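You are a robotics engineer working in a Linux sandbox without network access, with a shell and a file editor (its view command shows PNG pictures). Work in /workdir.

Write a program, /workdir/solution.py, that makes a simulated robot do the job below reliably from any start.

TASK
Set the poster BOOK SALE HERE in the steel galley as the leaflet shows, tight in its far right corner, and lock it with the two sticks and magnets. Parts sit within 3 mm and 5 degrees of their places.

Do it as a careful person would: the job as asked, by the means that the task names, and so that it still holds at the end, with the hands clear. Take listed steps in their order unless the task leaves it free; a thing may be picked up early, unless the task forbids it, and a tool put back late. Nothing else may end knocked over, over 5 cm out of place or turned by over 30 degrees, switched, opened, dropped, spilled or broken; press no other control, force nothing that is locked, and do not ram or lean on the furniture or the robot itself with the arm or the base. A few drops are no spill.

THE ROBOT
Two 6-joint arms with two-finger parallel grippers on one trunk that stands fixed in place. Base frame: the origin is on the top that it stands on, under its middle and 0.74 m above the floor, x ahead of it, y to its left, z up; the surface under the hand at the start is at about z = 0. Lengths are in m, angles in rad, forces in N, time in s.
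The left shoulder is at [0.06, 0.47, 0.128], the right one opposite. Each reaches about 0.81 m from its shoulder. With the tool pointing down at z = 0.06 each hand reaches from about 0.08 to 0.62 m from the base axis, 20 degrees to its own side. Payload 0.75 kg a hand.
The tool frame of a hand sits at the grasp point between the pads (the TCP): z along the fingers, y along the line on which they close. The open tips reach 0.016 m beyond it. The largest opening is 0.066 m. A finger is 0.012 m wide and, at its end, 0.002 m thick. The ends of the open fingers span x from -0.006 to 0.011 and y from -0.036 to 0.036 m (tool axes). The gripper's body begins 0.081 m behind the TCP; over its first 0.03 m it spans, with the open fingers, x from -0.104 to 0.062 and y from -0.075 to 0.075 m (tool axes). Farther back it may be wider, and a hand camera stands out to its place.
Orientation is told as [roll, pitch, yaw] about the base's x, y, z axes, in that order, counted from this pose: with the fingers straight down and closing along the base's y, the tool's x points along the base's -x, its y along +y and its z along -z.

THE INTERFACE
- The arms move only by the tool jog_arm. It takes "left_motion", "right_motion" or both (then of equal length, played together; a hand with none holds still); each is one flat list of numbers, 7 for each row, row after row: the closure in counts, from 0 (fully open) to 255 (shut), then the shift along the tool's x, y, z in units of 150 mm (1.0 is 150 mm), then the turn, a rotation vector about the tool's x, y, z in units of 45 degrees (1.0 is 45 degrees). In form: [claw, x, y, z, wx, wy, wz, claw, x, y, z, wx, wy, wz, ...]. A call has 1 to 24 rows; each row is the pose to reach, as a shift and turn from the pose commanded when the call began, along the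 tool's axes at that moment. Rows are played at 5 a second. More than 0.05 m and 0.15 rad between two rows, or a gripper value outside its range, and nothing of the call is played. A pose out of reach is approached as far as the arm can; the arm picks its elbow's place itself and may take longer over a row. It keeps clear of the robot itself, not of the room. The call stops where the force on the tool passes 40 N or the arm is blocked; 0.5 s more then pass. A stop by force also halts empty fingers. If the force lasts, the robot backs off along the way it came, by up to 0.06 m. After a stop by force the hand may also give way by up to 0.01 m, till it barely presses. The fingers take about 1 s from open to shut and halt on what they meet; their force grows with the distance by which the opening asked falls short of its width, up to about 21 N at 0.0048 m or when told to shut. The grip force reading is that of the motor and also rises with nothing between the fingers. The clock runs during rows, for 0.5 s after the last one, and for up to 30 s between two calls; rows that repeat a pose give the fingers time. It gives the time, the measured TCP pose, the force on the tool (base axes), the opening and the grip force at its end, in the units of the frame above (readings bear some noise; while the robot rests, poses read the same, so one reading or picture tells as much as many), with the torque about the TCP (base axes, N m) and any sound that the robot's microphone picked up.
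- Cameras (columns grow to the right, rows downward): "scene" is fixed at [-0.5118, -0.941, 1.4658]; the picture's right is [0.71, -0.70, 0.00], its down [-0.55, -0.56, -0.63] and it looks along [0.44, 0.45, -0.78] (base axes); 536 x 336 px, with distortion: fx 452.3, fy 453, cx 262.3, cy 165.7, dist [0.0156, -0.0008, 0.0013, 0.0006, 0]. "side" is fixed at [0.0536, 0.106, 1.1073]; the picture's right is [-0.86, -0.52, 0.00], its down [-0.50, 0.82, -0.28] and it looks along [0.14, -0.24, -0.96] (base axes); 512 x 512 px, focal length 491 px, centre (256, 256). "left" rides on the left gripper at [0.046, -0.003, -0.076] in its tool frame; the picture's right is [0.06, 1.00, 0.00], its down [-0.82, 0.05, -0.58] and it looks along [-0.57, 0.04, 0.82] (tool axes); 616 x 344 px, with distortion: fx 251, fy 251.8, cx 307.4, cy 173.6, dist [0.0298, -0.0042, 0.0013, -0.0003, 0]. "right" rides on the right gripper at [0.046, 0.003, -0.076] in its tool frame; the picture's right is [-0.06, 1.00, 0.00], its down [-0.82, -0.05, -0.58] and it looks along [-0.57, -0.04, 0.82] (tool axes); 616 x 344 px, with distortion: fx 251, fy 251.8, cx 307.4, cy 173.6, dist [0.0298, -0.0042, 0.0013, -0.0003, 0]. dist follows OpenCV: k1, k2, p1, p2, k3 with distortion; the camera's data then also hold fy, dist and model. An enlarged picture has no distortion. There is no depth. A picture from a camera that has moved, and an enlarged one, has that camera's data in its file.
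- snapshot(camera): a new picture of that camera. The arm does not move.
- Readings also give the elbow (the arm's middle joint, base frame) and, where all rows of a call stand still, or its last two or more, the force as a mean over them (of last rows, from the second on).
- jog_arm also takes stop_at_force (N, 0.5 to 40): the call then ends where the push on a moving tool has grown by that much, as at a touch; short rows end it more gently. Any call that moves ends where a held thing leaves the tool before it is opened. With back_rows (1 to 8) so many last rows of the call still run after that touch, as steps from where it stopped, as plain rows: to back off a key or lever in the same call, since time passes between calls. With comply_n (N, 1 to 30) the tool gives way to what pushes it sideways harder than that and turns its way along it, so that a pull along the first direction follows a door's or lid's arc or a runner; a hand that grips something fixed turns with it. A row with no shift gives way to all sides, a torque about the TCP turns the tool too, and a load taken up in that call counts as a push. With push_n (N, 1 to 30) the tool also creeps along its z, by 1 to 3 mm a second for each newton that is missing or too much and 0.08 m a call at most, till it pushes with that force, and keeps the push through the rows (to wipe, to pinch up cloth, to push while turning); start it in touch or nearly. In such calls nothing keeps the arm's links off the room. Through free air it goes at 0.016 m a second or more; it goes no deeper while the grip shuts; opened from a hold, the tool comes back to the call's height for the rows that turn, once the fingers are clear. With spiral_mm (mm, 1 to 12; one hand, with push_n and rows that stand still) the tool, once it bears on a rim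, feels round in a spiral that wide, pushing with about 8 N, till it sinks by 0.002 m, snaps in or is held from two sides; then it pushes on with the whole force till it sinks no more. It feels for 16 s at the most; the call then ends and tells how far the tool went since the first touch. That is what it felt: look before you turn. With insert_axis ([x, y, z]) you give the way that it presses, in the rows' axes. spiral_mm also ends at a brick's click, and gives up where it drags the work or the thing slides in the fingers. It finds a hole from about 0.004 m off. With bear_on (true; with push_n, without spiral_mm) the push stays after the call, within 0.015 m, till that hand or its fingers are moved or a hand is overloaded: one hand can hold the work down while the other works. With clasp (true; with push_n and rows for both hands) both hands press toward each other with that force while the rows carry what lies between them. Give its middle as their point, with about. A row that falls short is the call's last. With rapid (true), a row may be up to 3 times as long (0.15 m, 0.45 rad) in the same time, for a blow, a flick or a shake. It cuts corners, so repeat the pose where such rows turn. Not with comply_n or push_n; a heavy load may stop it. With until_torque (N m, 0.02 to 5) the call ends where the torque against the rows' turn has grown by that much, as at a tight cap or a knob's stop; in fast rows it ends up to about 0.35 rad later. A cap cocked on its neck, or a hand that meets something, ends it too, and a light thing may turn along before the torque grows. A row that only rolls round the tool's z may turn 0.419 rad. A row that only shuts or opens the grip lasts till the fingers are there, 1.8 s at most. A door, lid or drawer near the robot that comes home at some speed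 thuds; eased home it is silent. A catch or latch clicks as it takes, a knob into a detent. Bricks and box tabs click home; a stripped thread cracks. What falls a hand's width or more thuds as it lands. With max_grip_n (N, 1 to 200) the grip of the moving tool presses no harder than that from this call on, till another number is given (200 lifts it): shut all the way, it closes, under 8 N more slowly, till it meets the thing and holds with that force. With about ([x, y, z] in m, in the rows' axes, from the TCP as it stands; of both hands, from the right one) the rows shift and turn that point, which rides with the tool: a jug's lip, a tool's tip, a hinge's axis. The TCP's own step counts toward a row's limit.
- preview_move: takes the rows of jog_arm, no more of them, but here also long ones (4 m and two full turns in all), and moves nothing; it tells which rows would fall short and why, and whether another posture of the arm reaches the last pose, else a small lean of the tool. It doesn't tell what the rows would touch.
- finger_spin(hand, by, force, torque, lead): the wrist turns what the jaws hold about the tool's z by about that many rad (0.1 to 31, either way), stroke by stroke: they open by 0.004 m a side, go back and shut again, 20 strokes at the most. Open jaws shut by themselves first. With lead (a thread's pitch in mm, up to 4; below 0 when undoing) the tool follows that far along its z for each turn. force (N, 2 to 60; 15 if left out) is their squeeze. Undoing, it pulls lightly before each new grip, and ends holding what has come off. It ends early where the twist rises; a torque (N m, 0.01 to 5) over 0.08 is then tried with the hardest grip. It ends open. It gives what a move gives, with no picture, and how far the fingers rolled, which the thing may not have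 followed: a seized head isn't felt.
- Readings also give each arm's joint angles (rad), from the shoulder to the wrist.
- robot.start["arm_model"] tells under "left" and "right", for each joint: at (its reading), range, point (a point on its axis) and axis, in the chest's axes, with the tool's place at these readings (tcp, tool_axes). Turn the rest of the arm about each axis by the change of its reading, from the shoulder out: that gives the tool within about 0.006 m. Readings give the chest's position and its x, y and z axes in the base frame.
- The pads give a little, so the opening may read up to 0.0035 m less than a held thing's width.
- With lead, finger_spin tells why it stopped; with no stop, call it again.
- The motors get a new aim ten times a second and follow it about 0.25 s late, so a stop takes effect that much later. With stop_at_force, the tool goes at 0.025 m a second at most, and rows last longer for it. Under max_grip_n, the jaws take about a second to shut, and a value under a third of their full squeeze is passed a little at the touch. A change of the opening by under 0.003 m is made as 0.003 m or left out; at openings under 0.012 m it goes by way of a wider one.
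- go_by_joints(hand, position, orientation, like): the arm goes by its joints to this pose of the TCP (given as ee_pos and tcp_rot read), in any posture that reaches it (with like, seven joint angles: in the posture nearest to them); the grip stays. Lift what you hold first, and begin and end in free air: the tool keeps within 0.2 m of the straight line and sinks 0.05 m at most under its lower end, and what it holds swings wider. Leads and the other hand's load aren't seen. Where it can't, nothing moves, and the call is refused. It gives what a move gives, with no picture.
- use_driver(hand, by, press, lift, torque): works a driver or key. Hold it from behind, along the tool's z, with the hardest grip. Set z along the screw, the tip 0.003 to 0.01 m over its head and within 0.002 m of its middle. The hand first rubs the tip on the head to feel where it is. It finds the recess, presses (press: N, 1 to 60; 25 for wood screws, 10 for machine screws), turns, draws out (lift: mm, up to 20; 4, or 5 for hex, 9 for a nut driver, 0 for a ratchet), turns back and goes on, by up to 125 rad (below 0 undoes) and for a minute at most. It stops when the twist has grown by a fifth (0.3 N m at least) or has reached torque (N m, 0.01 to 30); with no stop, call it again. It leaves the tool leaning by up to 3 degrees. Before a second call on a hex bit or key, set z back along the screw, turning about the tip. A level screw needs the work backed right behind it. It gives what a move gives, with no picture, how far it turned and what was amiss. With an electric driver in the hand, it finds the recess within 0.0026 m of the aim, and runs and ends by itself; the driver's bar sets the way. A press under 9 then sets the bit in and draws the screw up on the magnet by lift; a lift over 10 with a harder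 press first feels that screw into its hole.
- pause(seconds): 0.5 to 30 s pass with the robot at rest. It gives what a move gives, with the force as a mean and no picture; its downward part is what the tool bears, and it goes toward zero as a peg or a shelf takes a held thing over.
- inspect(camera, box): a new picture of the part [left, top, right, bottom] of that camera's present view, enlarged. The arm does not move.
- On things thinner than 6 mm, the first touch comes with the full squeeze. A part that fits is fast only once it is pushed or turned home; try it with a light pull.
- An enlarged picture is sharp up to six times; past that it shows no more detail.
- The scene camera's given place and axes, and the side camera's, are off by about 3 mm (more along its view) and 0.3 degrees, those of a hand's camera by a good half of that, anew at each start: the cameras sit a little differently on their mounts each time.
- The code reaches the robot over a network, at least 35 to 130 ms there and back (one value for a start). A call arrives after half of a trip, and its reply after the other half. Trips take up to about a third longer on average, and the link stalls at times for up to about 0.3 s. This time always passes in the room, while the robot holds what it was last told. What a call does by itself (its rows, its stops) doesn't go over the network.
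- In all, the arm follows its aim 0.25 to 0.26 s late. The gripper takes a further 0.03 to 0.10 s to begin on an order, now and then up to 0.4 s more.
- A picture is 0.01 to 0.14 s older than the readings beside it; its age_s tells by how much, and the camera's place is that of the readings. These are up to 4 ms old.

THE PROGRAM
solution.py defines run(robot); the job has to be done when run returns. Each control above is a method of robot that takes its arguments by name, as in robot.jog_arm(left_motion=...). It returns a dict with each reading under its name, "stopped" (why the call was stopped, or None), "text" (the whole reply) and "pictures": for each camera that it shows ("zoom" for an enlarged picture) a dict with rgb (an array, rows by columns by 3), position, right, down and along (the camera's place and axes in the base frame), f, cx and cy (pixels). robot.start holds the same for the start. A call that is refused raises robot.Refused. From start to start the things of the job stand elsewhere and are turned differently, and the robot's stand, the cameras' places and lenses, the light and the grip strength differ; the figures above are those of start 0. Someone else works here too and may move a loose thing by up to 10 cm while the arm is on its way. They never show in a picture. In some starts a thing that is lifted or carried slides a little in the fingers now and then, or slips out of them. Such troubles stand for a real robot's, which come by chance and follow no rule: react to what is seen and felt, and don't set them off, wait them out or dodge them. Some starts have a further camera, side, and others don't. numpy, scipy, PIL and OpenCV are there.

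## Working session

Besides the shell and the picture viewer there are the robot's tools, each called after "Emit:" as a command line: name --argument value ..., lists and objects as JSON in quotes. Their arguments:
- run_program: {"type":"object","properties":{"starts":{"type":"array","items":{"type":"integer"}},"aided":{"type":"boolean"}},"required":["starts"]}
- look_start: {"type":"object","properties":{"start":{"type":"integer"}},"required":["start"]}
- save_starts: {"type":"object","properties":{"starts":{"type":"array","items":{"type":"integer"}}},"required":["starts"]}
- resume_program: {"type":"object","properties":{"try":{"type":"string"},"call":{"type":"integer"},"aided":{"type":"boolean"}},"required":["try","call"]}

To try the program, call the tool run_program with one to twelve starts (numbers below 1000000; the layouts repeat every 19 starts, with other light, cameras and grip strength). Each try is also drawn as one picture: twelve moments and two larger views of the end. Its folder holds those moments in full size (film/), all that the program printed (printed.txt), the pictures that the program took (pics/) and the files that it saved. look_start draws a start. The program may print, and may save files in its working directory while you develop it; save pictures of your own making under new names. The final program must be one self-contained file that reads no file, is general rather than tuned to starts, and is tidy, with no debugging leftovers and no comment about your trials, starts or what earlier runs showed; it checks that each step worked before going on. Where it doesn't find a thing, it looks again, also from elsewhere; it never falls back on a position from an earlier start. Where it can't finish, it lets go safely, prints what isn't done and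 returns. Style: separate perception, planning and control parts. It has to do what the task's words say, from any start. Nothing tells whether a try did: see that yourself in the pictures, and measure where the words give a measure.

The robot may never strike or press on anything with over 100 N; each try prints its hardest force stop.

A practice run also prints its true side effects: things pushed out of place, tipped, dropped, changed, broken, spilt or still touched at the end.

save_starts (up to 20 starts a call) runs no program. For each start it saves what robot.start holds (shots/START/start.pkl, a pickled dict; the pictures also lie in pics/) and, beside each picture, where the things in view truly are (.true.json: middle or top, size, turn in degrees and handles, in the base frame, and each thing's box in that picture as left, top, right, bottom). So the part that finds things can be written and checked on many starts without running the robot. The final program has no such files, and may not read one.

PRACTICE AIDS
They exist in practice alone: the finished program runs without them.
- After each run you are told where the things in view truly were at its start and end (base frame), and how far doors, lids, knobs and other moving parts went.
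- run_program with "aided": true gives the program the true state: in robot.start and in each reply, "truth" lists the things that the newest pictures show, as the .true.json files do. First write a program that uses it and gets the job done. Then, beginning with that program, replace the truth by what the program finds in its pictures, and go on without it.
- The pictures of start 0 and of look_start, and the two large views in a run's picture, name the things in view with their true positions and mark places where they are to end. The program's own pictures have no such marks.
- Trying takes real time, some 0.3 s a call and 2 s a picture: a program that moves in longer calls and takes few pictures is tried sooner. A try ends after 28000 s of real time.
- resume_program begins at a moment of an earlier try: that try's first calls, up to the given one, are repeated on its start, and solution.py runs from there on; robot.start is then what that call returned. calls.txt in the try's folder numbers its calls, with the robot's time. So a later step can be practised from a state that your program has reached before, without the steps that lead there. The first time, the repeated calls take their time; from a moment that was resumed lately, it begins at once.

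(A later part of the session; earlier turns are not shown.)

```bash
cd /workdir; cat src/5_scene.py src/7_control.py
```

```text
# ======================================================================================
# Perception: the scene, from many pictures
# ======================================================================================

@dataclass
class Shot:
    """A hand camera's picture, with the joint readings and the finger gap that go with it."""
    picture: dict
    model: ArmModel
    q: np.ndarray
    gap: float

    def view(self):
        view = View(self.picture, self.model.mount, self.gap)
        view.T = self.model.true_pose(self.q) @ self.model.mount
        return view


class Scene:
    """What is known of the galley, the board, the leaflet and the loose parts."""

    def __init__(self):
        self.galley = self.board = None
        self.leaflet = []
        self.parts = []
        self.lost = []  # parts that have left their places and have not been found again

    def set_galley(self, T):
        self.galley = Body("galley", T, shape=GALLEY)
        self.board = Body("board", T @ BOARD_FROM_GALLEY, shape=BOARD_SHAPE)

    def chocks(self):
        return Body("chocks", self.galley.T, shape=CHOCKS)

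    def fixtures(self):
        return [self.galley, self.chocks(), self.board]

    def obstacles(self, *but):
        fixed = [self.galley, self.chocks(), *self.leaflet] if self.galley else []
        return fixed + [part for part in self.parts if part not in but]

    def level(self, points, margin=0.0):
        """The height of the ground under points; the board and the galley count margin wider."""
        on_board = (np.abs(apply(inv(self.board.T), points)[..., :2]) < BOARD_SHAPE.size[:2] / 2 + margin).all(-1)
        return np.where(self.in_galley(points, margin), FLOOR_Z, np.where(on_board, BOARD_Z, 0.0))

    def in_galley(self, points, margin=0.0):
        local = apply(inv(self.galley.T), points)[..., :2] - np.array([-DEPTH, WIDTH]) * MM / 2
        return (np.abs(local) < np.array([DEPTH, WIDTH]) * MM / 2 + margin).all(-1)

    def laid_flat(self, part):
        """The part's pose set square on the ground, if it nearly is so and all on one level; else None."""
        up = np.abs(part.T[2, :3]).argmax()
        normal = part.T[:3, up] * np.sign(part.T[2, up])
        T = frame(expm(np.arccos(min(normal[2], 1)) * unit(np.cross(normal, EZ))) @ part.T[:3, :3], part.centre)
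        corners = apply(T, part.shape.corners)
        levels = np.r_[self.level(corners, 2 * MM), self.level(corners, -2 * MM)]
        if self.in_galley(part.centre, -3 * MM) and self.in_galley(corners, 3 * MM).all():
            levels = np.array([FLOOR_Z])
        sink = corners[:, 2].min() - levels[0]
        doubt = np.sqrt(np.diag(part.cov))
        lift = np.abs((part.corners() - corners)[:, 2]).max()
        if np.ptp(levels) == 0 and abs(sink) < 2.5 * MM + 2 * doubt[2] and lift < 2.5 * MM + doubt[2]:
            return shifted(T, -sink * EZ)
        return None

    def expectation(self, part):
        """Where a part is expected in a new picture: mean and covariance."""
        flat = self.laid_flat(part)
        if flat is None:
            return part.T, part.cov + spread(1, 1, 1, 1)
        keep = np.array([1, 1, 0, 0, 0, 1])
        return flat, part.cov * np.outer(keep, keep) + spread(1, 0.2, 0.4, 1)

    def observe(self, view):
        """Fits the camera and the parts in its view; drops parts that are gone and adds new ones."""
        self._refit(view)
        self.discover(view)

    def _refit(self, view):
        near = [part for part in self.parts if view.pixels_per_mm(part.centre) > 0.6 and view.share_seen(part) > 0.2]
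        rest = [part for part in self.parts if part not in near] + [self.chocks()]
        expected = [self.expectation(part) for part in near]
        for part, (mean, _) in zip(near, expected):
            part.T = mean
        galley, board = (Body(body.kind, body.T, shape=body.shape) for body in (self.galley, self.board))
        means = [view.T, galley.T, board.T] + [mean for mean, _ in expected]
        prior = block_diag(spread(2, 2, 0.3, 0.3), spread(0.01, 0.01, 0.01, 0.01), spread(1, 0.1, 0.01, 0.2),
                           *[cov for _, cov in expected])
        result = fit(view, [galley, board, *near], rest, (12, 8, 5, 3), prior, means)
        for part, cov, count, score in zip(near, result.covs[2:], result.count[2:], result.score[2:]):
            part.cov, part.score = cov, score
        for part, count in zip(near, result.count[2:]):
            others = [body for body in self.parts if body is not part]
            seen = view.share_seen(part, others) if count > 15 else 0
            if seen > 0.6 and part.score < 0.72:
                loose = Body(part.kind, part.T, spread(6, 8, 10, 8))
                fit_alone(view, loose, others + self.fixtures(), 5)
                if loose.score > max(part.score + 0.08, 0.6):
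                    part.T, part.cov, part.score = loose.T, loose.cov, loose.score
            if seen > 0.6 and part.score < 0.45:
                self.lose(part)
            elif part.shape.letter and seen > 0.8 and view.pixels_per_mm(part.centre) > 1.1:
                self._proofread(view, part)
                if part.kind in ("S", "H"):
                    self._weigh(view, part, part.T @ planar((0, 0, 0), np.pi), others)
            elif part.shape.is_bar and seen > 0.4 and part.belief < 2:
                self._weigh(view, part, self._rolled(part), others)

    @staticmethod
    def _proofread(view, block):
        match, letter, pose = READER.read(view, block.T, 0)[0]
        if match > max(0.7, READER.correlation(view, block) + 0.08):
            block.kind, block.shape, block.T = letter, SHAPES[letter], pose

    def _rolled(self, bar):
        """A lying bar stood up, or a standing one laid down."""
        T = max((bar.T @ frame(expm(roll * DEG * EX)) for roll in (90, -90)), key=lambda T: T[2, 2])
        corners = apply(T, bar.shape.corners)
        return shifted(T, (self.level(corners) - corners[:, 2]).max() * EZ)

    def _weigh(self, view, part, rival, others):
        """Gathers evidence between the part's pose and a rival one, and keeps the likelier."""
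        ways = [Body(part.kind, T, spread(2, 2, 2, 1)) for T in (part.T, rival)]
        for way in ways:
            way.T, way.cov = self.expectation(way)
            fit_alone(view, way, others + self.fixtures(), 3 * part.shape.is_bar)
        part.belief += (ways[0].score - ways[1].score) * view.pixels_per_mm(part.centre) ** 2
        if part.belief < 0:
            part.T, part.cov, part.belief = ways[1].T, ways[1].cov, -part.belief

    def lose(self, part):
        if part in self.parts:
            self.parts.remove(part)
        self.lost.append(part)

    def discover(self, view):
        found = find_blocks(view, self.parts, self.fixtures())
        found += find_coloured(view, self.parts + found + [self.chocks()], [self.galley, self.board])
        for part in found:
            if any((np.abs(apply(inv(sheet.T), part.centre) - sheet.shape.boxes[0].mean(0))
                    < sheet.shape.size / 2 + [0, 0, 0.1]).all() for sheet in self.leaflet):
                continue
            self.parts.append(part)
            alike = [other for other in self.lost if other.kind == part.kind]
            if alike:
                self.lost.remove(min(alike, key=lambda other: norm(other.centre - part.centre)))

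    def measure_load(self, view, tool, load):
        """Fits the held part, whose pose is told in the tool frame, and hides it from later fits."""
        axes = block_diag(tool[:3, :3], tool[:3, :3])
        cov = axes @ np.diag(np.r_[np.array([5, 0.7, 4]) * MM, np.array([1.5, 8, 1.5]) * DEG] ** 2) @ axes.T
        others, best = self.parts + self.fixtures(), None
        for shift, turn in ((0, 0), (0, 15), (0, -15), (8, 0), (-8, 0), (0, 30), (0, -30)):
            slip = frame(expm(turn * DEG * EY), FINGERTIP + shift * MM * EX) @ frame(p=-FINGERTIP)
            body = Body(load.kind, tool @ slip @ load.T, cov)
            if body.shape.is_bar:
                slide_to_ends(view, body, others, 25 * MM)
            fit_alone(view, body, others)
            best = body if best is None or body.score > best.score + 0.05 else best
            if best.score > 0.7:
                break
        load.score = best.score
        if best.score > 0.4:
            load.T = inv(tool) @ best.T
        view.free &= 1 - cv2.dilate(view.silhouette([Body(load.kind, tool @ load.T)]), np.ones((9, 9), np.uint8))

    def find_leaflet(self, views):
        """Notes the stretch of the board's far side behind which paper stands."""
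        slope = self.board.T @ frame(expm(LEAFLET_LEAN * EY), (BOARD_SHAPE.size[0] / 2 + LEAFLET_GAP, 0, -BOARD_Z))
        run = np.arange(-0.47, 0.47, 0.01)
        points = apply(slope, [[(0, y, z) for z in (0.02, 0.03, 0.04, 0.05)] for y in run])
        votes = np.zeros(len(run))
        for view in views:
            pixels = view.project(points)
            r, _, b = np.moveaxis(view.sample(pixels), -1, 0)
            seen = view.sees(pixels) & (np.abs(points[..., 1] - view.eye[1]) < 0.5 * view.eye[2])
            votes += (seen * np.where(r - b < 0.2 * r, 1, -1)).sum(1)
        paper = run[np.convolve(np.sign(votes), np.ones(7), "same") > 2]
        if len(paper):
            box = np.array([(0, paper[0] - 0.03, 0), (0.25, paper[-1] + 0.03, 0.31)]) / MM
            self.leaflet = [Body("leaflet", slope, shape=Shape(TABLE, [box]))]


class Calibration:
    """Kalman filter over the errors of both arms' joint readings and the poses of the galley and the board."""

    PLANAR = np.eye(6)[:, [0, 1, 5]]

    def __init__(self, scene, models):
        self.scene, self.models = scene, models
        joints = np.r_[np.array([1, 1, 1, 2.5, 2.5, 2.5]) * DEG, np.full(6, 0.004)]
        self.cov = np.diag(np.r_[joints, joints, 0.03, 0.03, 0.1, 0.015, 0.015, 0.05] ** 2)
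        self.cov[24:, 24:] += np.kron([[0, 1], [1, 1]], self.cov[24:27, 24:27])

    def add(self, shot, reaches, correction=np.eye(4)):
        """Learns from a picture, starting from its pose so corrected; tells whether its edges were found."""
        scene, model, q, view = self.scene, shot.model, shot.q, shot.view()
        first, mean = 12 * self.models.index(model), view.T
        J = model.jacobian(model.true_angles(q), mean[:3, 3])
        H = np.zeros((18, 30))
        H[:6, first:first + 12] = np.c_[J, J * (q - model.zero)]
        H[6:, 24:] = block_diag(self.PLANAR, self.PLANAR)
        prior = H @ self.cov @ H.T + block_diag(spread(1, 1, 0.15, 0.15), *[spread(0.02, 0.02, 0.01, 0.01)] * 2)
        means = [mean, scene.galley.T, scene.board.T]
        bodies = [Body(body.kind, body.T, shape=body.shape) for body in (scene.galley, scene.board)]
        view.T = correction @ mean
        result = fit(view, bodies, [scene.chocks(), *scene.parts], reaches, prior, means)
        if result.count @ result.score < max(0.4 * result.count.sum(), 20):
            return False
        gain = self.cov @ H.T @ np.linalg.inv(prior)
        change = gain @ np.concatenate([offset(thing.T, mean) for thing, mean in zip([view, *bodies], means)])
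        self.cov = self.cov - gain @ (prior - result.cov) @ gain.T
        for i, each in enumerate(self.models):
            each.errors = each.errors + change[12 * i:12 * i + 12]
        scene.galley.T = moved(scene.galley.T, self.PLANAR @ change[24:27])
        scene.board.T = moved(scene.board.T, self.PLANAR @ change[27:])
        return True


def calibrate(scene, surveys):
    """Learns the arms' errors and the galley's pose; a survey is an arm's shots and where it saw the galley."""
    models = [shots[0].model for shots, _ in surveys]
    scene.set_galley(surveys[0][1])
    calibration = Calibration(scene, models)
    for shots, galley in surveys:
        used = 0
        for shot in shots:
            correction = np.eye(4) if used else scene.galley.T @ inv(galley)
            used += calibration.add(shot, (24, 16, 10, 6, 3, 3) if used < 4 else (14, 8, 5, 3), correction)
    calibration = Calibration(scene, models)
    for shots, _ in surveys:
        for shot in shots:
            calibration.add(shot, (6, 4, 3))


# ======================================================================================
# Control
# ======================================================================================

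class Interrupted(Exception):
    """A move was stopped, or cannot be made."""


class JointLag:
    """How far each soft joint rests from its command: it sags, and friction holds it back. Learns as the arm moves."""

    STIFFNESS = np.array([140, 115, 190, 40, 70, 19])  # N m per rad

    def __init__(self):
        # Per joint, in mrad: sag per m of gravity's lever, friction, friction per m of that lever, a constant.
        self.weights = np.array([[0, 3.2, 0, 0], [34.8, 7, 19.5, 0], [16.3, 0, 22, 0], [120, 2.8, 0, 0],
                                 [60, 4.5, 0, 0], [0, 4, 0, 0]]) * 1e-3
        doubt = np.array([[0, 1, 0, 0.5], [4, 2, 4, 2], [3, 2, 4, 2], [60, 1, 30, 1], [60, 1, 30, 1], [0, 1, 0, 1]])
        self.covs = np.array([np.diag((row * 1e-3) ** 2) for row in doubt])

    @staticmethod
    def _terms(model, q, directions):
        T, axes, points = model.chain(q)
        levers = np.array([(np.cross(mass - points, -EZ) * axes).sum(1) for mass in (points[2], points[4], T[:3, 3])])
        levers[0, 2:] = 0
        lever = np.array([0.3, 1, 0.3]) @ levers
        return np.c_[lever, -directions, -directions * np.abs(lever), np.ones(6)]

    def command(self, model, q, directions, force):
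        """The pose to command for the joints to come to q in these directions, pushing with that force."""
        lag = (self._terms(model, q, directions) * self.weights).sum(1)
        torques = model.jacobian(q, apply(model.pose(q), FINGERTIP))[:3].T @ force
        return model.pose(q - lag + torques / self.STIFFNESS)

    def learn(self, model, q, directions, miss):
        terms = self._terms(model, q, directions)
        for j in np.flatnonzero((np.abs(directions) == 1) & (np.abs(miss) < 0.02)):
            cov = self.covs[j] + np.diag([0, 1e-8, 1e-8, 2e-8])
            gain = cov @ terms[j] / (terms[j] @ cov @ terms[j] + 0.002 ** 2)
            self.weights[j] += gain * miss[j]
            self.covs[j] = cov - np.outer(gain, terms[j] @ cov)


class Arm:
    """Moves one arm to true poses and takes pictures with its camera."""

    ROW_SHIFT, ROW_TURN, ROWS_PER_CALL = 0.048, 0.145, 24

    def __init__(self, robot, hand):
        self.robot, self.hand = robot, hand
        self.model, self.lag = ArmModel(hand, robot.start), JointLag()
        self._read(robot.start)
        camera = camera_pose(robot.start["pictures"][hand])
        self.model.read_mount = self.model.mount = inv(self.model.pose(self.q)) @ camera
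        self.command, self.directions, self.claw = None, np.zeros(6), 0

    @property
    def pose(self):
        return self.model.true_pose(self.q)

    def _read(self, reply):
        R = Rotation.from_euler("xyz", reply[f"{self.hand}_tcp_rot"]).as_matrix() @ TOOL_DOWN
        q = self.model.solve(frame(R, reply[f"{self.hand}_ee_pos"]))
        self.q = np.array(reply[f"{self.hand}_joint angles"])[ArmModel.JOINTS] if q is None else q
        self.gap = reply[f"{self.hand}_finger_gap"]

    def shoot(self):
        picture = self.robot.snapshot(camera=self.hand)["pictures"][self.hand]
        q = self.model.solve(camera_pose(picture) @ inv(self.model.read_mount))
        self.q = self.q if q is None else q
        return Shot(picture, self.model, self.q, self.gap)

    def _play(self, commands):
        """Plays commanded poses as rows, with more rows between them where they lie too far apart."""
        poses = [self.command]
        for T in commands:
            last, d = poses[-1], offset(T, poses[-1])
            count = int(max(norm(d[:3]) / self.ROW_SHIFT, norm(d[3:]) / self.ROW_TURN)) + 1
            poses += [moved(last, d * (i + 1) / count) for i in range(count)]
        for batch in np.array_split(poses[1:], -(-(len(poses) - 1) // self.ROWS_PER_CALL)):
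            steps = [inv(self.command) @ T for T in batch]
            rows = [[self.claw, *step[:3, 3] / 0.15, *logm(step[:3, :3]) / (45 * DEG)] for step in steps]
            try:
                reply = self.robot.jog_arm(**{f"{self.hand}_motion": np.ravel(rows).round(6).tolist()})
            except self.robot.Refused as refusal:
                raise Interrupted(str(refusal)) from refusal
            self._read(reply)
            self.command = frame(orthonormal(batch[-1][:3, :3]), batch[-1][:3, 3])
            if reply["stopped"]:
                self.command = None
                raise Interrupted(reply["stopped"])

    def take_command(self):
        """Makes the commanded pose known: rises into free air, then goes there by the joints."""
        self.directions = np.zeros(6)
        here = self.model.pose(self.q)
        rise = max(0.075 - self.pose[2, 3], 0)
        if rise > 5 * MM:
            self.command = here
            try:
                self._play([shifted(here, (rise + 10 * MM) * EZ)])
            except Interrupted:
                pass
        target = self.lag.command(self.model, self.q, self.directions, np.zeros(3))
        angles = Rotation.from_matrix(target[:3, :3] @ TOOL_DOWN).as_euler("xyz")
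        self.command = None
        try:
            reply = self.robot.go_by_joints(hand=self.hand, position=target[:3, 3].tolist(), orientation=angles.tolist(),
                                            like=np.insert(self.q, 2, 0).tolist())
        except self.robot.Refused as refusal:
            raise Interrupted(str(refusal)) from refusal
        self._read(reply)
        self.command = target

    def grip(self, gap):
        self.claw = int(round(255 * np.clip(1 - gap / FULL_GAP, 0, 1)))
        self._play([self.command])

    def follow(self, poses, gap=None, force=None, pace=0.042):
        """Moves along straight lines through the poses, pace a row; with a force, it ends in touch and presses."""
        if gap is not None:
            self.claw = int(round(255 * np.clip(1 - gap / FULL_GAP, 0, 1)))
        model, none = self.model, np.zeros(3)
        way = [self.pose]
        for T in poses:
            last, d = way[-1], offset(T, way[-1])
            count = int(np.ceil(max(norm(d[:3]) / pace, norm(d[3:]) / 0.14) - 0.02))
            way += [moved(last, d * (i + 1) / count) for i in range(count)]
        if len(way) > 1 and norm(offset(way[-1], way[-2]) * [1, 1, 1, 0.3, 0.3, 0.3]) > 12 * MM:
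            way.insert(-1, moved(way[-2], 0.75 * offset(way[-1], way[-2])))
        angles = [self.q] + [model.readings_for(T) for T in way[1:]]
        if any(q is None for q in angles):
            raise Interrupted("out of reach")
        commands, directions = [self.command], np.zeros(6)
        for before, q in zip(angles, angles[1:]):
            directions = np.clip((q - before) / 0.002, -1, 1)
            preload = self.lag.command(model, before, directions, none)
            if norm(offset(preload, commands[-1])[:3]) > 5 * MM:
                commands.append(preload)
            commands.append(self.lag.command(model, q, directions, none))
        commands.append(self.lag.command(model, angles[-1], directions, none if force is None else force))
        if force is not None:
            commands.append(commands[-1])
        commands.append(self.lag.command(model, angles[-1], np.zeros(6), none))
        self._play(commands[1:])
        if force is None:
            self.lag.learn(model, self.q, directions, self.q - angles[-1])

    def miss(self, T):
        """How far the fingertips are from where they would be at T."""
        return apply(self.pose, FINGERTIP) - apply(T, FINGERTIP)

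    def reach(self, T, tolerance, gap=None):
        """Goes straight to a pose and corrects till the fingertips are within the tolerance, or nearly."""
        for _ in range(4):
            self.follow([T], gap)
            if norm(self.miss(T)) < tolerance and norm(offset(T, self.pose)[3:]) < DEG:
                break
        if norm(self.miss(T)) > tolerance + 3 * MM:
            raise Interrupted("something is in the hand's way")

    def descend(self, T, hover, gap=None):
        """Comes down from above, lining up first where the fingers are still clear of everything."""
        self.reach(moved(T, 0.5 * offset(hover, T)), 2.5 * MM, gap)
        self.reach(T, 1.5 * MM)
```

```bash
cd /workdir; cat src/6_planning.py
```

```text
# ======================================================================================
# Planning
# ======================================================================================

POSTER = ("BOOK", "SALE", "HERE")
FAR, RIGHT = EX, -EY  # in the galley's frame
HOVER = 48 * MM  # from how far above a grasp or a push the hand looks and comes down
MARGIN = 2.5 * MM  # the least room wanted beside a finger


@dataclass(eq=False)
class Slot:
    """A part's place in the galley's frame, and the directions in which it has to lie tight."""
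    name: str
    kind: str
    T: np.ndarray
    tight: tuple


def leaflet_steps():
    """The slots in the order in which the leaflet fills them."""
    slots = []

    def add(name, kind, x, y, yaw, tight=(FAR, RIGHT)):
        place = np.array([x * MM, y * MM, -SHAPES[kind].corners[:, 2].min()])
        slots.append(Slot(name, kind, planar(place, yaw * DEG), tight))

    for row, word in enumerate(POSTER):
        if row:
            add(f"the strip after {POSTER[row - 1]}", "strip", 4 - 50 * row, 60, 90)
        for i, letter in enumerate(word):
            add(f"letter {i + 1} ({letter}) of {word}", letter, -21 - 50 * row, 15 + 30 * i, -90)
    add("the foot stick", "foot stick", -152, 59, 90)
    add("the side stick", "side stick", -70, 130, 0)
    add("the foot magnet", "magnet", -173, 59, 90, (FAR,))
    add("the side magnet", "magnet", -70, 151, 0, (RIGHT,))
    return slots


def like_poses(kind, T):
    """The poses in which a part looks as it does at T."""
    return [T] if kind in GLYPHS and kind != "O" else [T, T @ planar((0, 0, 0), np.pi)]


def misfit(scene, slot, part):
    """The part's offset from the slot, in the galley's axes."""
    T = inv(scene.galley.T) @ part.T
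    return min((offset(T, place) for place in like_poses(slot.kind, slot.T)), key=lambda d: norm(d[3:]))


def occupants(scene, slots):
    """For each slot, the part that lies flat in it or a short push away from it."""
    found = {}
    for slot in slots:
        best = 24 * MM
        for part in scene.parts:
            if part.kind == slot.kind and part not in found.values():
                d = misfit(scene, slot, part)
                if norm(d[:2]) < best and abs(d[2]) < 3 * MM and norm(d[3:5]) < 8 * DEG and abs(d[5]) < 20 * DEG:
                    best, found[slot] = norm(d[:2]), part
    return found


def looseness(scene, slot, part, direction):
    """How far the part's hindmost corner has yet to go in that direction."""
    d = misfit(scene, slot, part)
    across = np.abs(np.cross(direction, EZ) @ slot.T[:3, :3]) @ part.shape.size
    return -d[:3] @ direction + abs(d[5]) * across / 4


def tool_pose(tip, yaw, lean):
    """The tool with its fingertips at tip, its camera looking toward yaw and its fingers leaning that way."""
    R = expm(yaw * EZ) @ expm(-lean * EY) @ TOOL_DOWN
    return frame(R, tip - R @ FINGERTIP)


def finger_points():
    points = []
    for z in np.r_[16:-14:-2.5, -14:-73:-8] * MM:
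        ring = np.array([[np.interp(-z, -FINGER_RINGS[:, 0, 2], FINGER_RINGS[:, i, axis]) for axis in range(3)]
                         for i in (0, 1, 3, 2, 0)])
        for a, b in zip(ring, ring[1:]):
            count = int(np.ceil(norm(b - a) / (3 * MM if z > -14 * MM else 10 * MM)))
            points += list(np.linspace(a, b, count, endpoint=False))
    return np.array(points)


FINGER_POINTS = finger_points()
HAND_POINTS = np.vstack([box_surface(box, 16 * MM) for box in HAND_BOXES])


def distance_to(points, bodies):
    """The least distance from the points to the bodies and the robot's columns, up to 30 mm."""
    least = 30 * MM
    low, high = points.min(0) - least, points.max(0) + least
    for body in bodies:
        corners = body.corners()
        if (corners.max(0) > low).all() and (corners.min(0) < high).all():
            local = apply(inv(body.T), points[points[:, 2] < corners[:, 2].max() + 30 * MM])
            for box in body.shape.solids[body.shape.solids[:, 1, 2] > 0]:
                beyond = np.maximum(box[0] - local, local - box[1])
                least = (norm(np.maximum(beyond, 0), axis=1) + np.minimum(beyond.max(1), 0)).min(initial=least)
    for x, y, radius, height in COLUMNS:
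        if (low[:2] - radius < (x, y)).all() and (high[:2] + radius > (x, y)).all():
            least = min(least, np.maximum(norm(points[:, :2] - (x, y), axis=1) - radius, points[:, 2] - height).min())
    return least


def shortfall(value, wanted):
    return (max(wanted - value, 0) / wanted) ** 2


def posture_cost(model, T):
    """Grows as the arm nears the end of its reach or of a joint's range; infinite beyond."""
    q = model.readings_for(T)
    if q is None:
        return np.inf
    stretch = model.stretch(model.pose(q))
    room = min((q - model.limits[:, 0]).min(), (model.limits[:, 1] - q).min(), q[4] - 0.15)
    if stretch > 0.589 or room < 0.09:
        return np.inf
    return 2 * (max(stretch - 0.53, 0) / 0.05) ** 3 + 2 * shortfall(room, 0.3)


def cheapest(options, first_cost, complete):
    """The best completed option; complete gives a plan with a cost no lower than the option's first cost."""
    best = None
    for cost, option in sorted(((first_cost(option), option) for option in options), key=lambda pair: pair[0]):
        if cost >= (best.cost if best else 60):
            break
        plan = complete(option, cost)
        if plan and plan.cost < (best.cost if best else 60):
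            best = plan
    return best


@dataclass
class Grasp:
    """A way to hold a part: the tool's pose in the part's frame, and the part's width between the pads."""
    T: np.ndarray
    width: float
    cost: float


def grasps_of(part):
    shape = part.shape
    if shape.letter:
        ways, height, shifts = [(0, 42 * MM, 0), (np.pi / 2, 30 * MM, 1.5)], 11 * MM, (0, -6, 6)
    elif shape.is_bar:
        ways, height, shifts = [(0, shape.size[1], 0)], 8.5 * MM, (0, -15, 15, -30, 30)
    else:
        ways, height, shifts = [(0, 8 * MM, 0)], 19 * MM, (0,)
    for (yaw, width, cost), flip, lean, shift in itertools.product(ways, (0, np.pi), range(-28, 46, 7), shifts):
        tip = shift * MM * expm(yaw * EZ)[:, 0] + (shape.corners[:, 2].min() + height) * EZ
        yield Grasp(tool_pose(tip, yaw + flip, lean * DEG), width,
                    cost + ((lean - 3) / 28) ** 2 + (shift / (7 if shape.letter else 20)) ** 2)


class Planner:
    """Chooses the hand, the grasp, the push and the route that leave the most room."""

    def __init__(self, scene, arms):
        self.scene, self.arms = scene, arms
        self.failures = []  # true tool poses at which a step did not work

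    def finger_room(self, T, gap, obstacles):
        return distance_to(apply(T, np.vstack(on_both_fingers(FINGER_POINTS, gap))), obstacles)

    def hand_cost(self, T, gap, obstacles):
        """Grows as the hand's body nears anything, or the fingertips the ground."""
        hand, tips = apply(T, HAND_POINTS), apply(T, np.vstack(on_both_fingers(FINGER_RINGS[0], gap)))
        room = min(distance_to(hand, obstacles), (hand[:, 2] - self.scene.level(hand)).min())
        above = (tips[:, 2] - self.scene.level(tips, 2 * MM)).min()
        return 16 * shortfall(room, 12 * MM) + 10 * shortfall(above, 3 * MM)

    def approach_cost(self, arm, hover):
        """Favours the hand that is there already, and what has not failed before."""
        def apart(A, B):
            d = offset(A, B)
            return norm(d[:3]) / 0.1 + norm(d[3:]) / 0.4

        return 0.8 * min(apart(hover, arm.pose), 1) + sum(2 * np.exp(-apart(hover, T)) for T in self.failures)

    # ---- carrying

    def transfer(self, parts, slot):
        """The best way to bring one of the parts to the slot, at once or by way of a free spot."""
        place = self.scene.galley.T @ slot.T
        tight = [self.scene.galley.T[:3, :3] @ direction for direction in slot.tight]
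        direct = self._carry(parts, like_poses(slot.kind, place), tight)
        if direct and direct.cost < 9:
            return direct
        relay = self._relay(parts, place, tight)
        return min(filter(None, (direct, relay)), key=lambda plan: plan.cost, default=None)

    def _relay(self, parts, place, tight):
        best, kind = None, parts[0].kind
        for spot in self.free_spots(parts[0])[:6]:
            staged = Body(kind, spot)
            onward = self._carry([staged], like_poses(kind, place), tight, parts)
            first = onward and self._carry(parts, like_poses(kind, spot), [])
            if first:
                first.cost += onward.cost + 3
                best = first if best is None or first.cost < best.cost else best
                if best.cost < 10:
                    break
        return best

    def free_spots(self, part):
        """Poses at which the part can be set down with room around it, those nearest the middle first."""
        scene, spots = self.scene, []
        around = box_surface(np.array([-part.shape.size, part.shape.size]) / 2, 10 * MM)
        for x, y in itertools.product(np.arange(0.13, 0.46, 0.03), np.arange(-0.27, 0.28, 0.03)):
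            for yaw in (-90, 0, 90, 180) if part.shape.letter else (90, 0):
                T = planar((x, y, scene.level(np.array([x, y, 0])) - part.shape.corners[:, 2].min()), yaw * DEG)
                points = apply(T, around)
                flat = np.ptp(np.r_[scene.level(points, 8 * MM), scene.level(points, -8 * MM)]) == 0
                if flat and distance_to(points, self.scene.obstacles(part)) > 24 * MM:
                    spots.append((np.hypot(x - 0.27, y) + 0.04 * (yaw != -90), T))
        chosen = []
        for _, T in sorted(spots, key=lambda spot: spot[0]):
            if all(norm(offset(T, other) * [10, 10, 0, 0, 0, 1]) > 0.8 for other in chosen):
                chosen.append(T)
        return chosen

    def _carry(self, parts, places, tight, absent=()):
        reach = {}

        def reach_cost(arm, grasp, T):
            key = (id(arm), id(grasp), id(T))
            if key not in reach:
                reach[key] = posture_cost(arm.model, shifted(T @ grasp.T, HOVER * EZ))
            return reach[key]

        def first_cost(option):
            arm, part, grasp, place = option
            cost = grasp.cost + reach_cost(arm, grasp, place)
            if cost < np.inf:
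                cost += reach_cost(arm, grasp, part.T)
            if cost < np.inf:
                cost += self.approach_cost(arm, self.above(part, grasp))
            return cost

        def complete(option, cost):
            arm, part, grasp, place = option
            pick = part.T @ grasp.T
            room = self.finger_room(pick, grasp.width + 10 * MM, self.scene.obstacles(part, *absent))
            gap = min(grasp.width + np.clip(5 * MM + room, 6 * MM, 24 * MM), FULL_GAP)
            cost += 20 * shortfall((5 * MM + room) / 2, 6 * MM) + self.hand_cost(pick, gap, self.scene.obstacles(*absent))
            landing = self.landing(part, grasp, place, tight)
            return Transfer(arm, cost + landing.cost, self.above(part, grasp), part, grasp, gap, place, tight)

        grasps = list(grasps_of(parts[0]))
        return cheapest(itertools.product(self.arms, parts, grasps, places), first_cost, complete)

    @staticmethod
    def above(part, grasp):
        return shifted(part.T @ grasp.T, HOVER * unit(part.T[:3, 2] + EZ))

    def landing(self, part, grasp, place, tight):
        """How to set a held part down: slid home where no finger is in the way, else with room left for it."""
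        closing = (place @ grasp.T)[:3, 1]
        blocked = sum((d for d in tight if abs(d @ closing) > 0.7 and part.kind != "magnet"), np.zeros(3))
        slide = sum(tight, np.zeros(3)) - blocked
        gap, obstacles = max(grasp.width + 6 * MM, 15 * MM), self.scene.obstacles(part)
        rest, room = None, -np.inf
        for standoff in np.array([10, 12, 14, 16, 19]) * MM:
            trial = shifted(place, -standoff * blocked)
            more = self.finger_room(trial @ grasp.T, gap, obstacles)
            if room < MARGIN + 0.5 * MM and more > room + 0.4 * MM:
                rest, room = trial, more
        cost = 12 * shortfall(room, MARGIN) + self.hand_cost(rest @ grasp.T, gap, obstacles)
        low = shifted(rest @ grasp.T, 4 * MM * EZ - 7 * MM * slide)
        return SimpleNamespace(rest=rest, slide=slide, gap=gap, cost=cost, low=low, hover=shifted(low, 40 * MM * EZ))

    def landing_of(self, arm, load, plan):
        """The landing for the part as it now sits in the hand; where its place is ruled out, a free spot."""
        grasp = Grasp(inv(load.T), plan.grasp.width, 0)

        def priced(place, tight):
            landing = self.landing(plan.part, grasp, place, tight)
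            landing.cost += posture_cost(arm.model, landing.hover)
            return landing

        best = priced(plan.place, plan.tight)
        if best.cost > 25:
            spots = [plan.part.T] + [T for spot in self.free_spots(plan.part)[:12] for T in like_poses(load.kind, spot)]
            best = min([best] + [priced(spot, []) for spot in spots], key=lambda landing: landing.cost)
        return best

    # ---- pushing

    def push(self, slot, direction, filled):
        """The best way to push a slot's part tight, through the parts that lie behind it."""
        last = slot
        for other in filled:
            line = apply(inv(other.T), slot.T[:3, 3] + (other.T[:3, 3] - slot.T[:3, 3]) @ direction * direction)
            if (np.abs(line[:2]) < SHAPES[other.kind].size[:2] / 2).all() \
                    and (other.T[:3, 3] - last.T[:3, 3]) @ direction < 0:
                last = other
        part, galley, sideways = filled[last], self.scene.galley.T, np.cross(EZ, direction)
        depth, width = (np.abs(d @ last.T[:3, :3]) @ part.shape.size for d in (direction, sideways))
        aside = np.clip((slot.T[:3, 3] - last.T[:3, 3]) @ sideways, -max(width / 2 - 14 * MM, 0), max(width / 2 - 14 * MM, 0))
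        end = last.T[:3, 3] - depth / 2 * direction + (aside + misfit(self.scene, last, part)[:3] @ sideways) * sideways
        travel = (end - apply(inv(galley), part.corners())) @ direction
        height = (4.5 if part.shape.letter else 3.2) * MM
        end, forward = apply(galley, [*end[:2], height]), galley[:3, :3] @ direction
        start = end - (travel.max() + 7 * MM) * forward
        widest = np.clip(width - 2 * abs(aside) - 14 * MM, 0, 60 * MM)

        def pose(tip, lean, gap):
            T = tool_pose(tip, np.arctan2(forward[1], forward[0]), lean * DEG)
            return shifted(T, 5 * MM * T[:3, 0] * [1, 1, 0] + 5 * MM * np.sin(lean * DEG) * EZ)

        def first_cost(option):
            arm, lean, gap = option
            hover = shifted(pose(start, lean, gap), HOVER * EZ)
            return (max(posture_cost(arm.model, hover), posture_cost(arm.model, pose(end, lean, gap)))
                    + ((lean - 27) / 15) ** 2 + 1 - gap / max(widest, MM) + self.approach_cost(arm, hover))

        def complete(option, cost):
            arm, lean, gap = option
            first, final = pose(start, lean, gap), pose(end, lean, gap)
            moving = [filled[slot], part]
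            room = min(self.finger_room(first, gap, self.scene.obstacles()),
                       self.finger_room(shifted(final, -4 * MM * forward), gap, self.scene.obstacles(*moving)))
            cost += 8 * shortfall(room, 3.5 * MM) + self.hand_cost(first, gap, self.scene.obstacles())
            return Push(arm, cost, shifted(first, HOVER * EZ), {each: filled[each] for each in (slot, last)},
                        forward, first, final, gap)

        gaps = {0.0} | {gap for gap in (widest, 0.6 * widest) if gap > 13 * MM}
        return cheapest(itertools.product(self.arms, range(22, 47, 4), gaps), first_cost, complete)

    # ---- looking and travelling

    def viewpoint(self, arm, point, height, yaw, lean):
        """A pose for a picture of the point, drawn toward the shoulder till it is in easy reach."""
        ahead = expm(yaw * EZ)[:, 0]
        tip = np.r_[point[:2], height] + (0.02 - height * np.tan(max(lean, 0))) * ahead
        inward = unit((arm.model.shoulder + 0.2 * EX - tip) * [1, 1, 0])
        for step in np.arange(0, 0.25, 0.02):
            T = tool_pose(tip + step * inward, yaw, lean)
            if posture_cost(arm.model, T) < 1 and distance_to(apply(T, HAND_POINTS), self.scene.obstacles()) > 25 * MM:
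                return T
        return None

    def route(self, arm, goal, load=None):
        """Poses from the arm's own to the goal, above the parts and around the leaflet and the mast."""
        model, obstacles = arm.model, self.scene.obstacles()
        points = np.vstack([HAND_POINTS[::3], *on_both_fingers(FINGER_RINGS.reshape(-1, 3), arm.gap)])
        if load:
            points = np.vstack([points, apply(load.T, load.shape.corners)])
        safe = max([part.corners()[:, 2].max() for part in self.scene.parts] + [0.034]) + 17 * MM

        def raised(T):
            return shifted(T, max(safe - apply(T, points)[:, 2].min(), 0) * EZ)

        ends = [raised(arm.pose), raised(goal)]
        a, b = (model.readings_for(T) for T in ends)
        if a is None or b is None:
            return None
        rough = [model.true_pose(q) for q in np.linspace(a, b, 7)]
        steps = np.abs([offset(A, B) for A, B in zip(rough, rough[1:])])
        count = int(6 * max(norm(steps[:, :3], axis=1).max() / 0.04, norm(steps[:, 3:], axis=1).max() / 0.135)) + 1
        best = (-np.inf, None)
        for bend in np.array([0, -30, 30, -60, 60, -100, 100]) * MM:
            way = [raised(shifted(model.true_pose(a + share * (b - a)), bend * np.sin(np.pi * share) * EX))
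                   for share in np.arange(1, count) / count]
            if all(model.readings_for(T) is not None for T in way):
                room = min([distance_to(apply(T, points), obstacles) for T in way] + [15 * MM])
                best = max(best, (room, [ends[0], *way, ends[1], goal]), key=lambda pair: pair[0])
                if room >= 15 * MM:
                    break
        return best[1]


@dataclass
class Transfer:
    arm: "Arm"
    cost: float
    hover: np.ndarray
    part: Body
    grasp: Grasp
    gap: float
    place: np.ndarray
    tight: list


@dataclass
class Push:
    arm: "Arm"
    cost: float
    hover: np.ndarray
    parts: dict
    direction: np.ndarray
    start: np.ndarray
    end: np.ndarray
    gap: float
```

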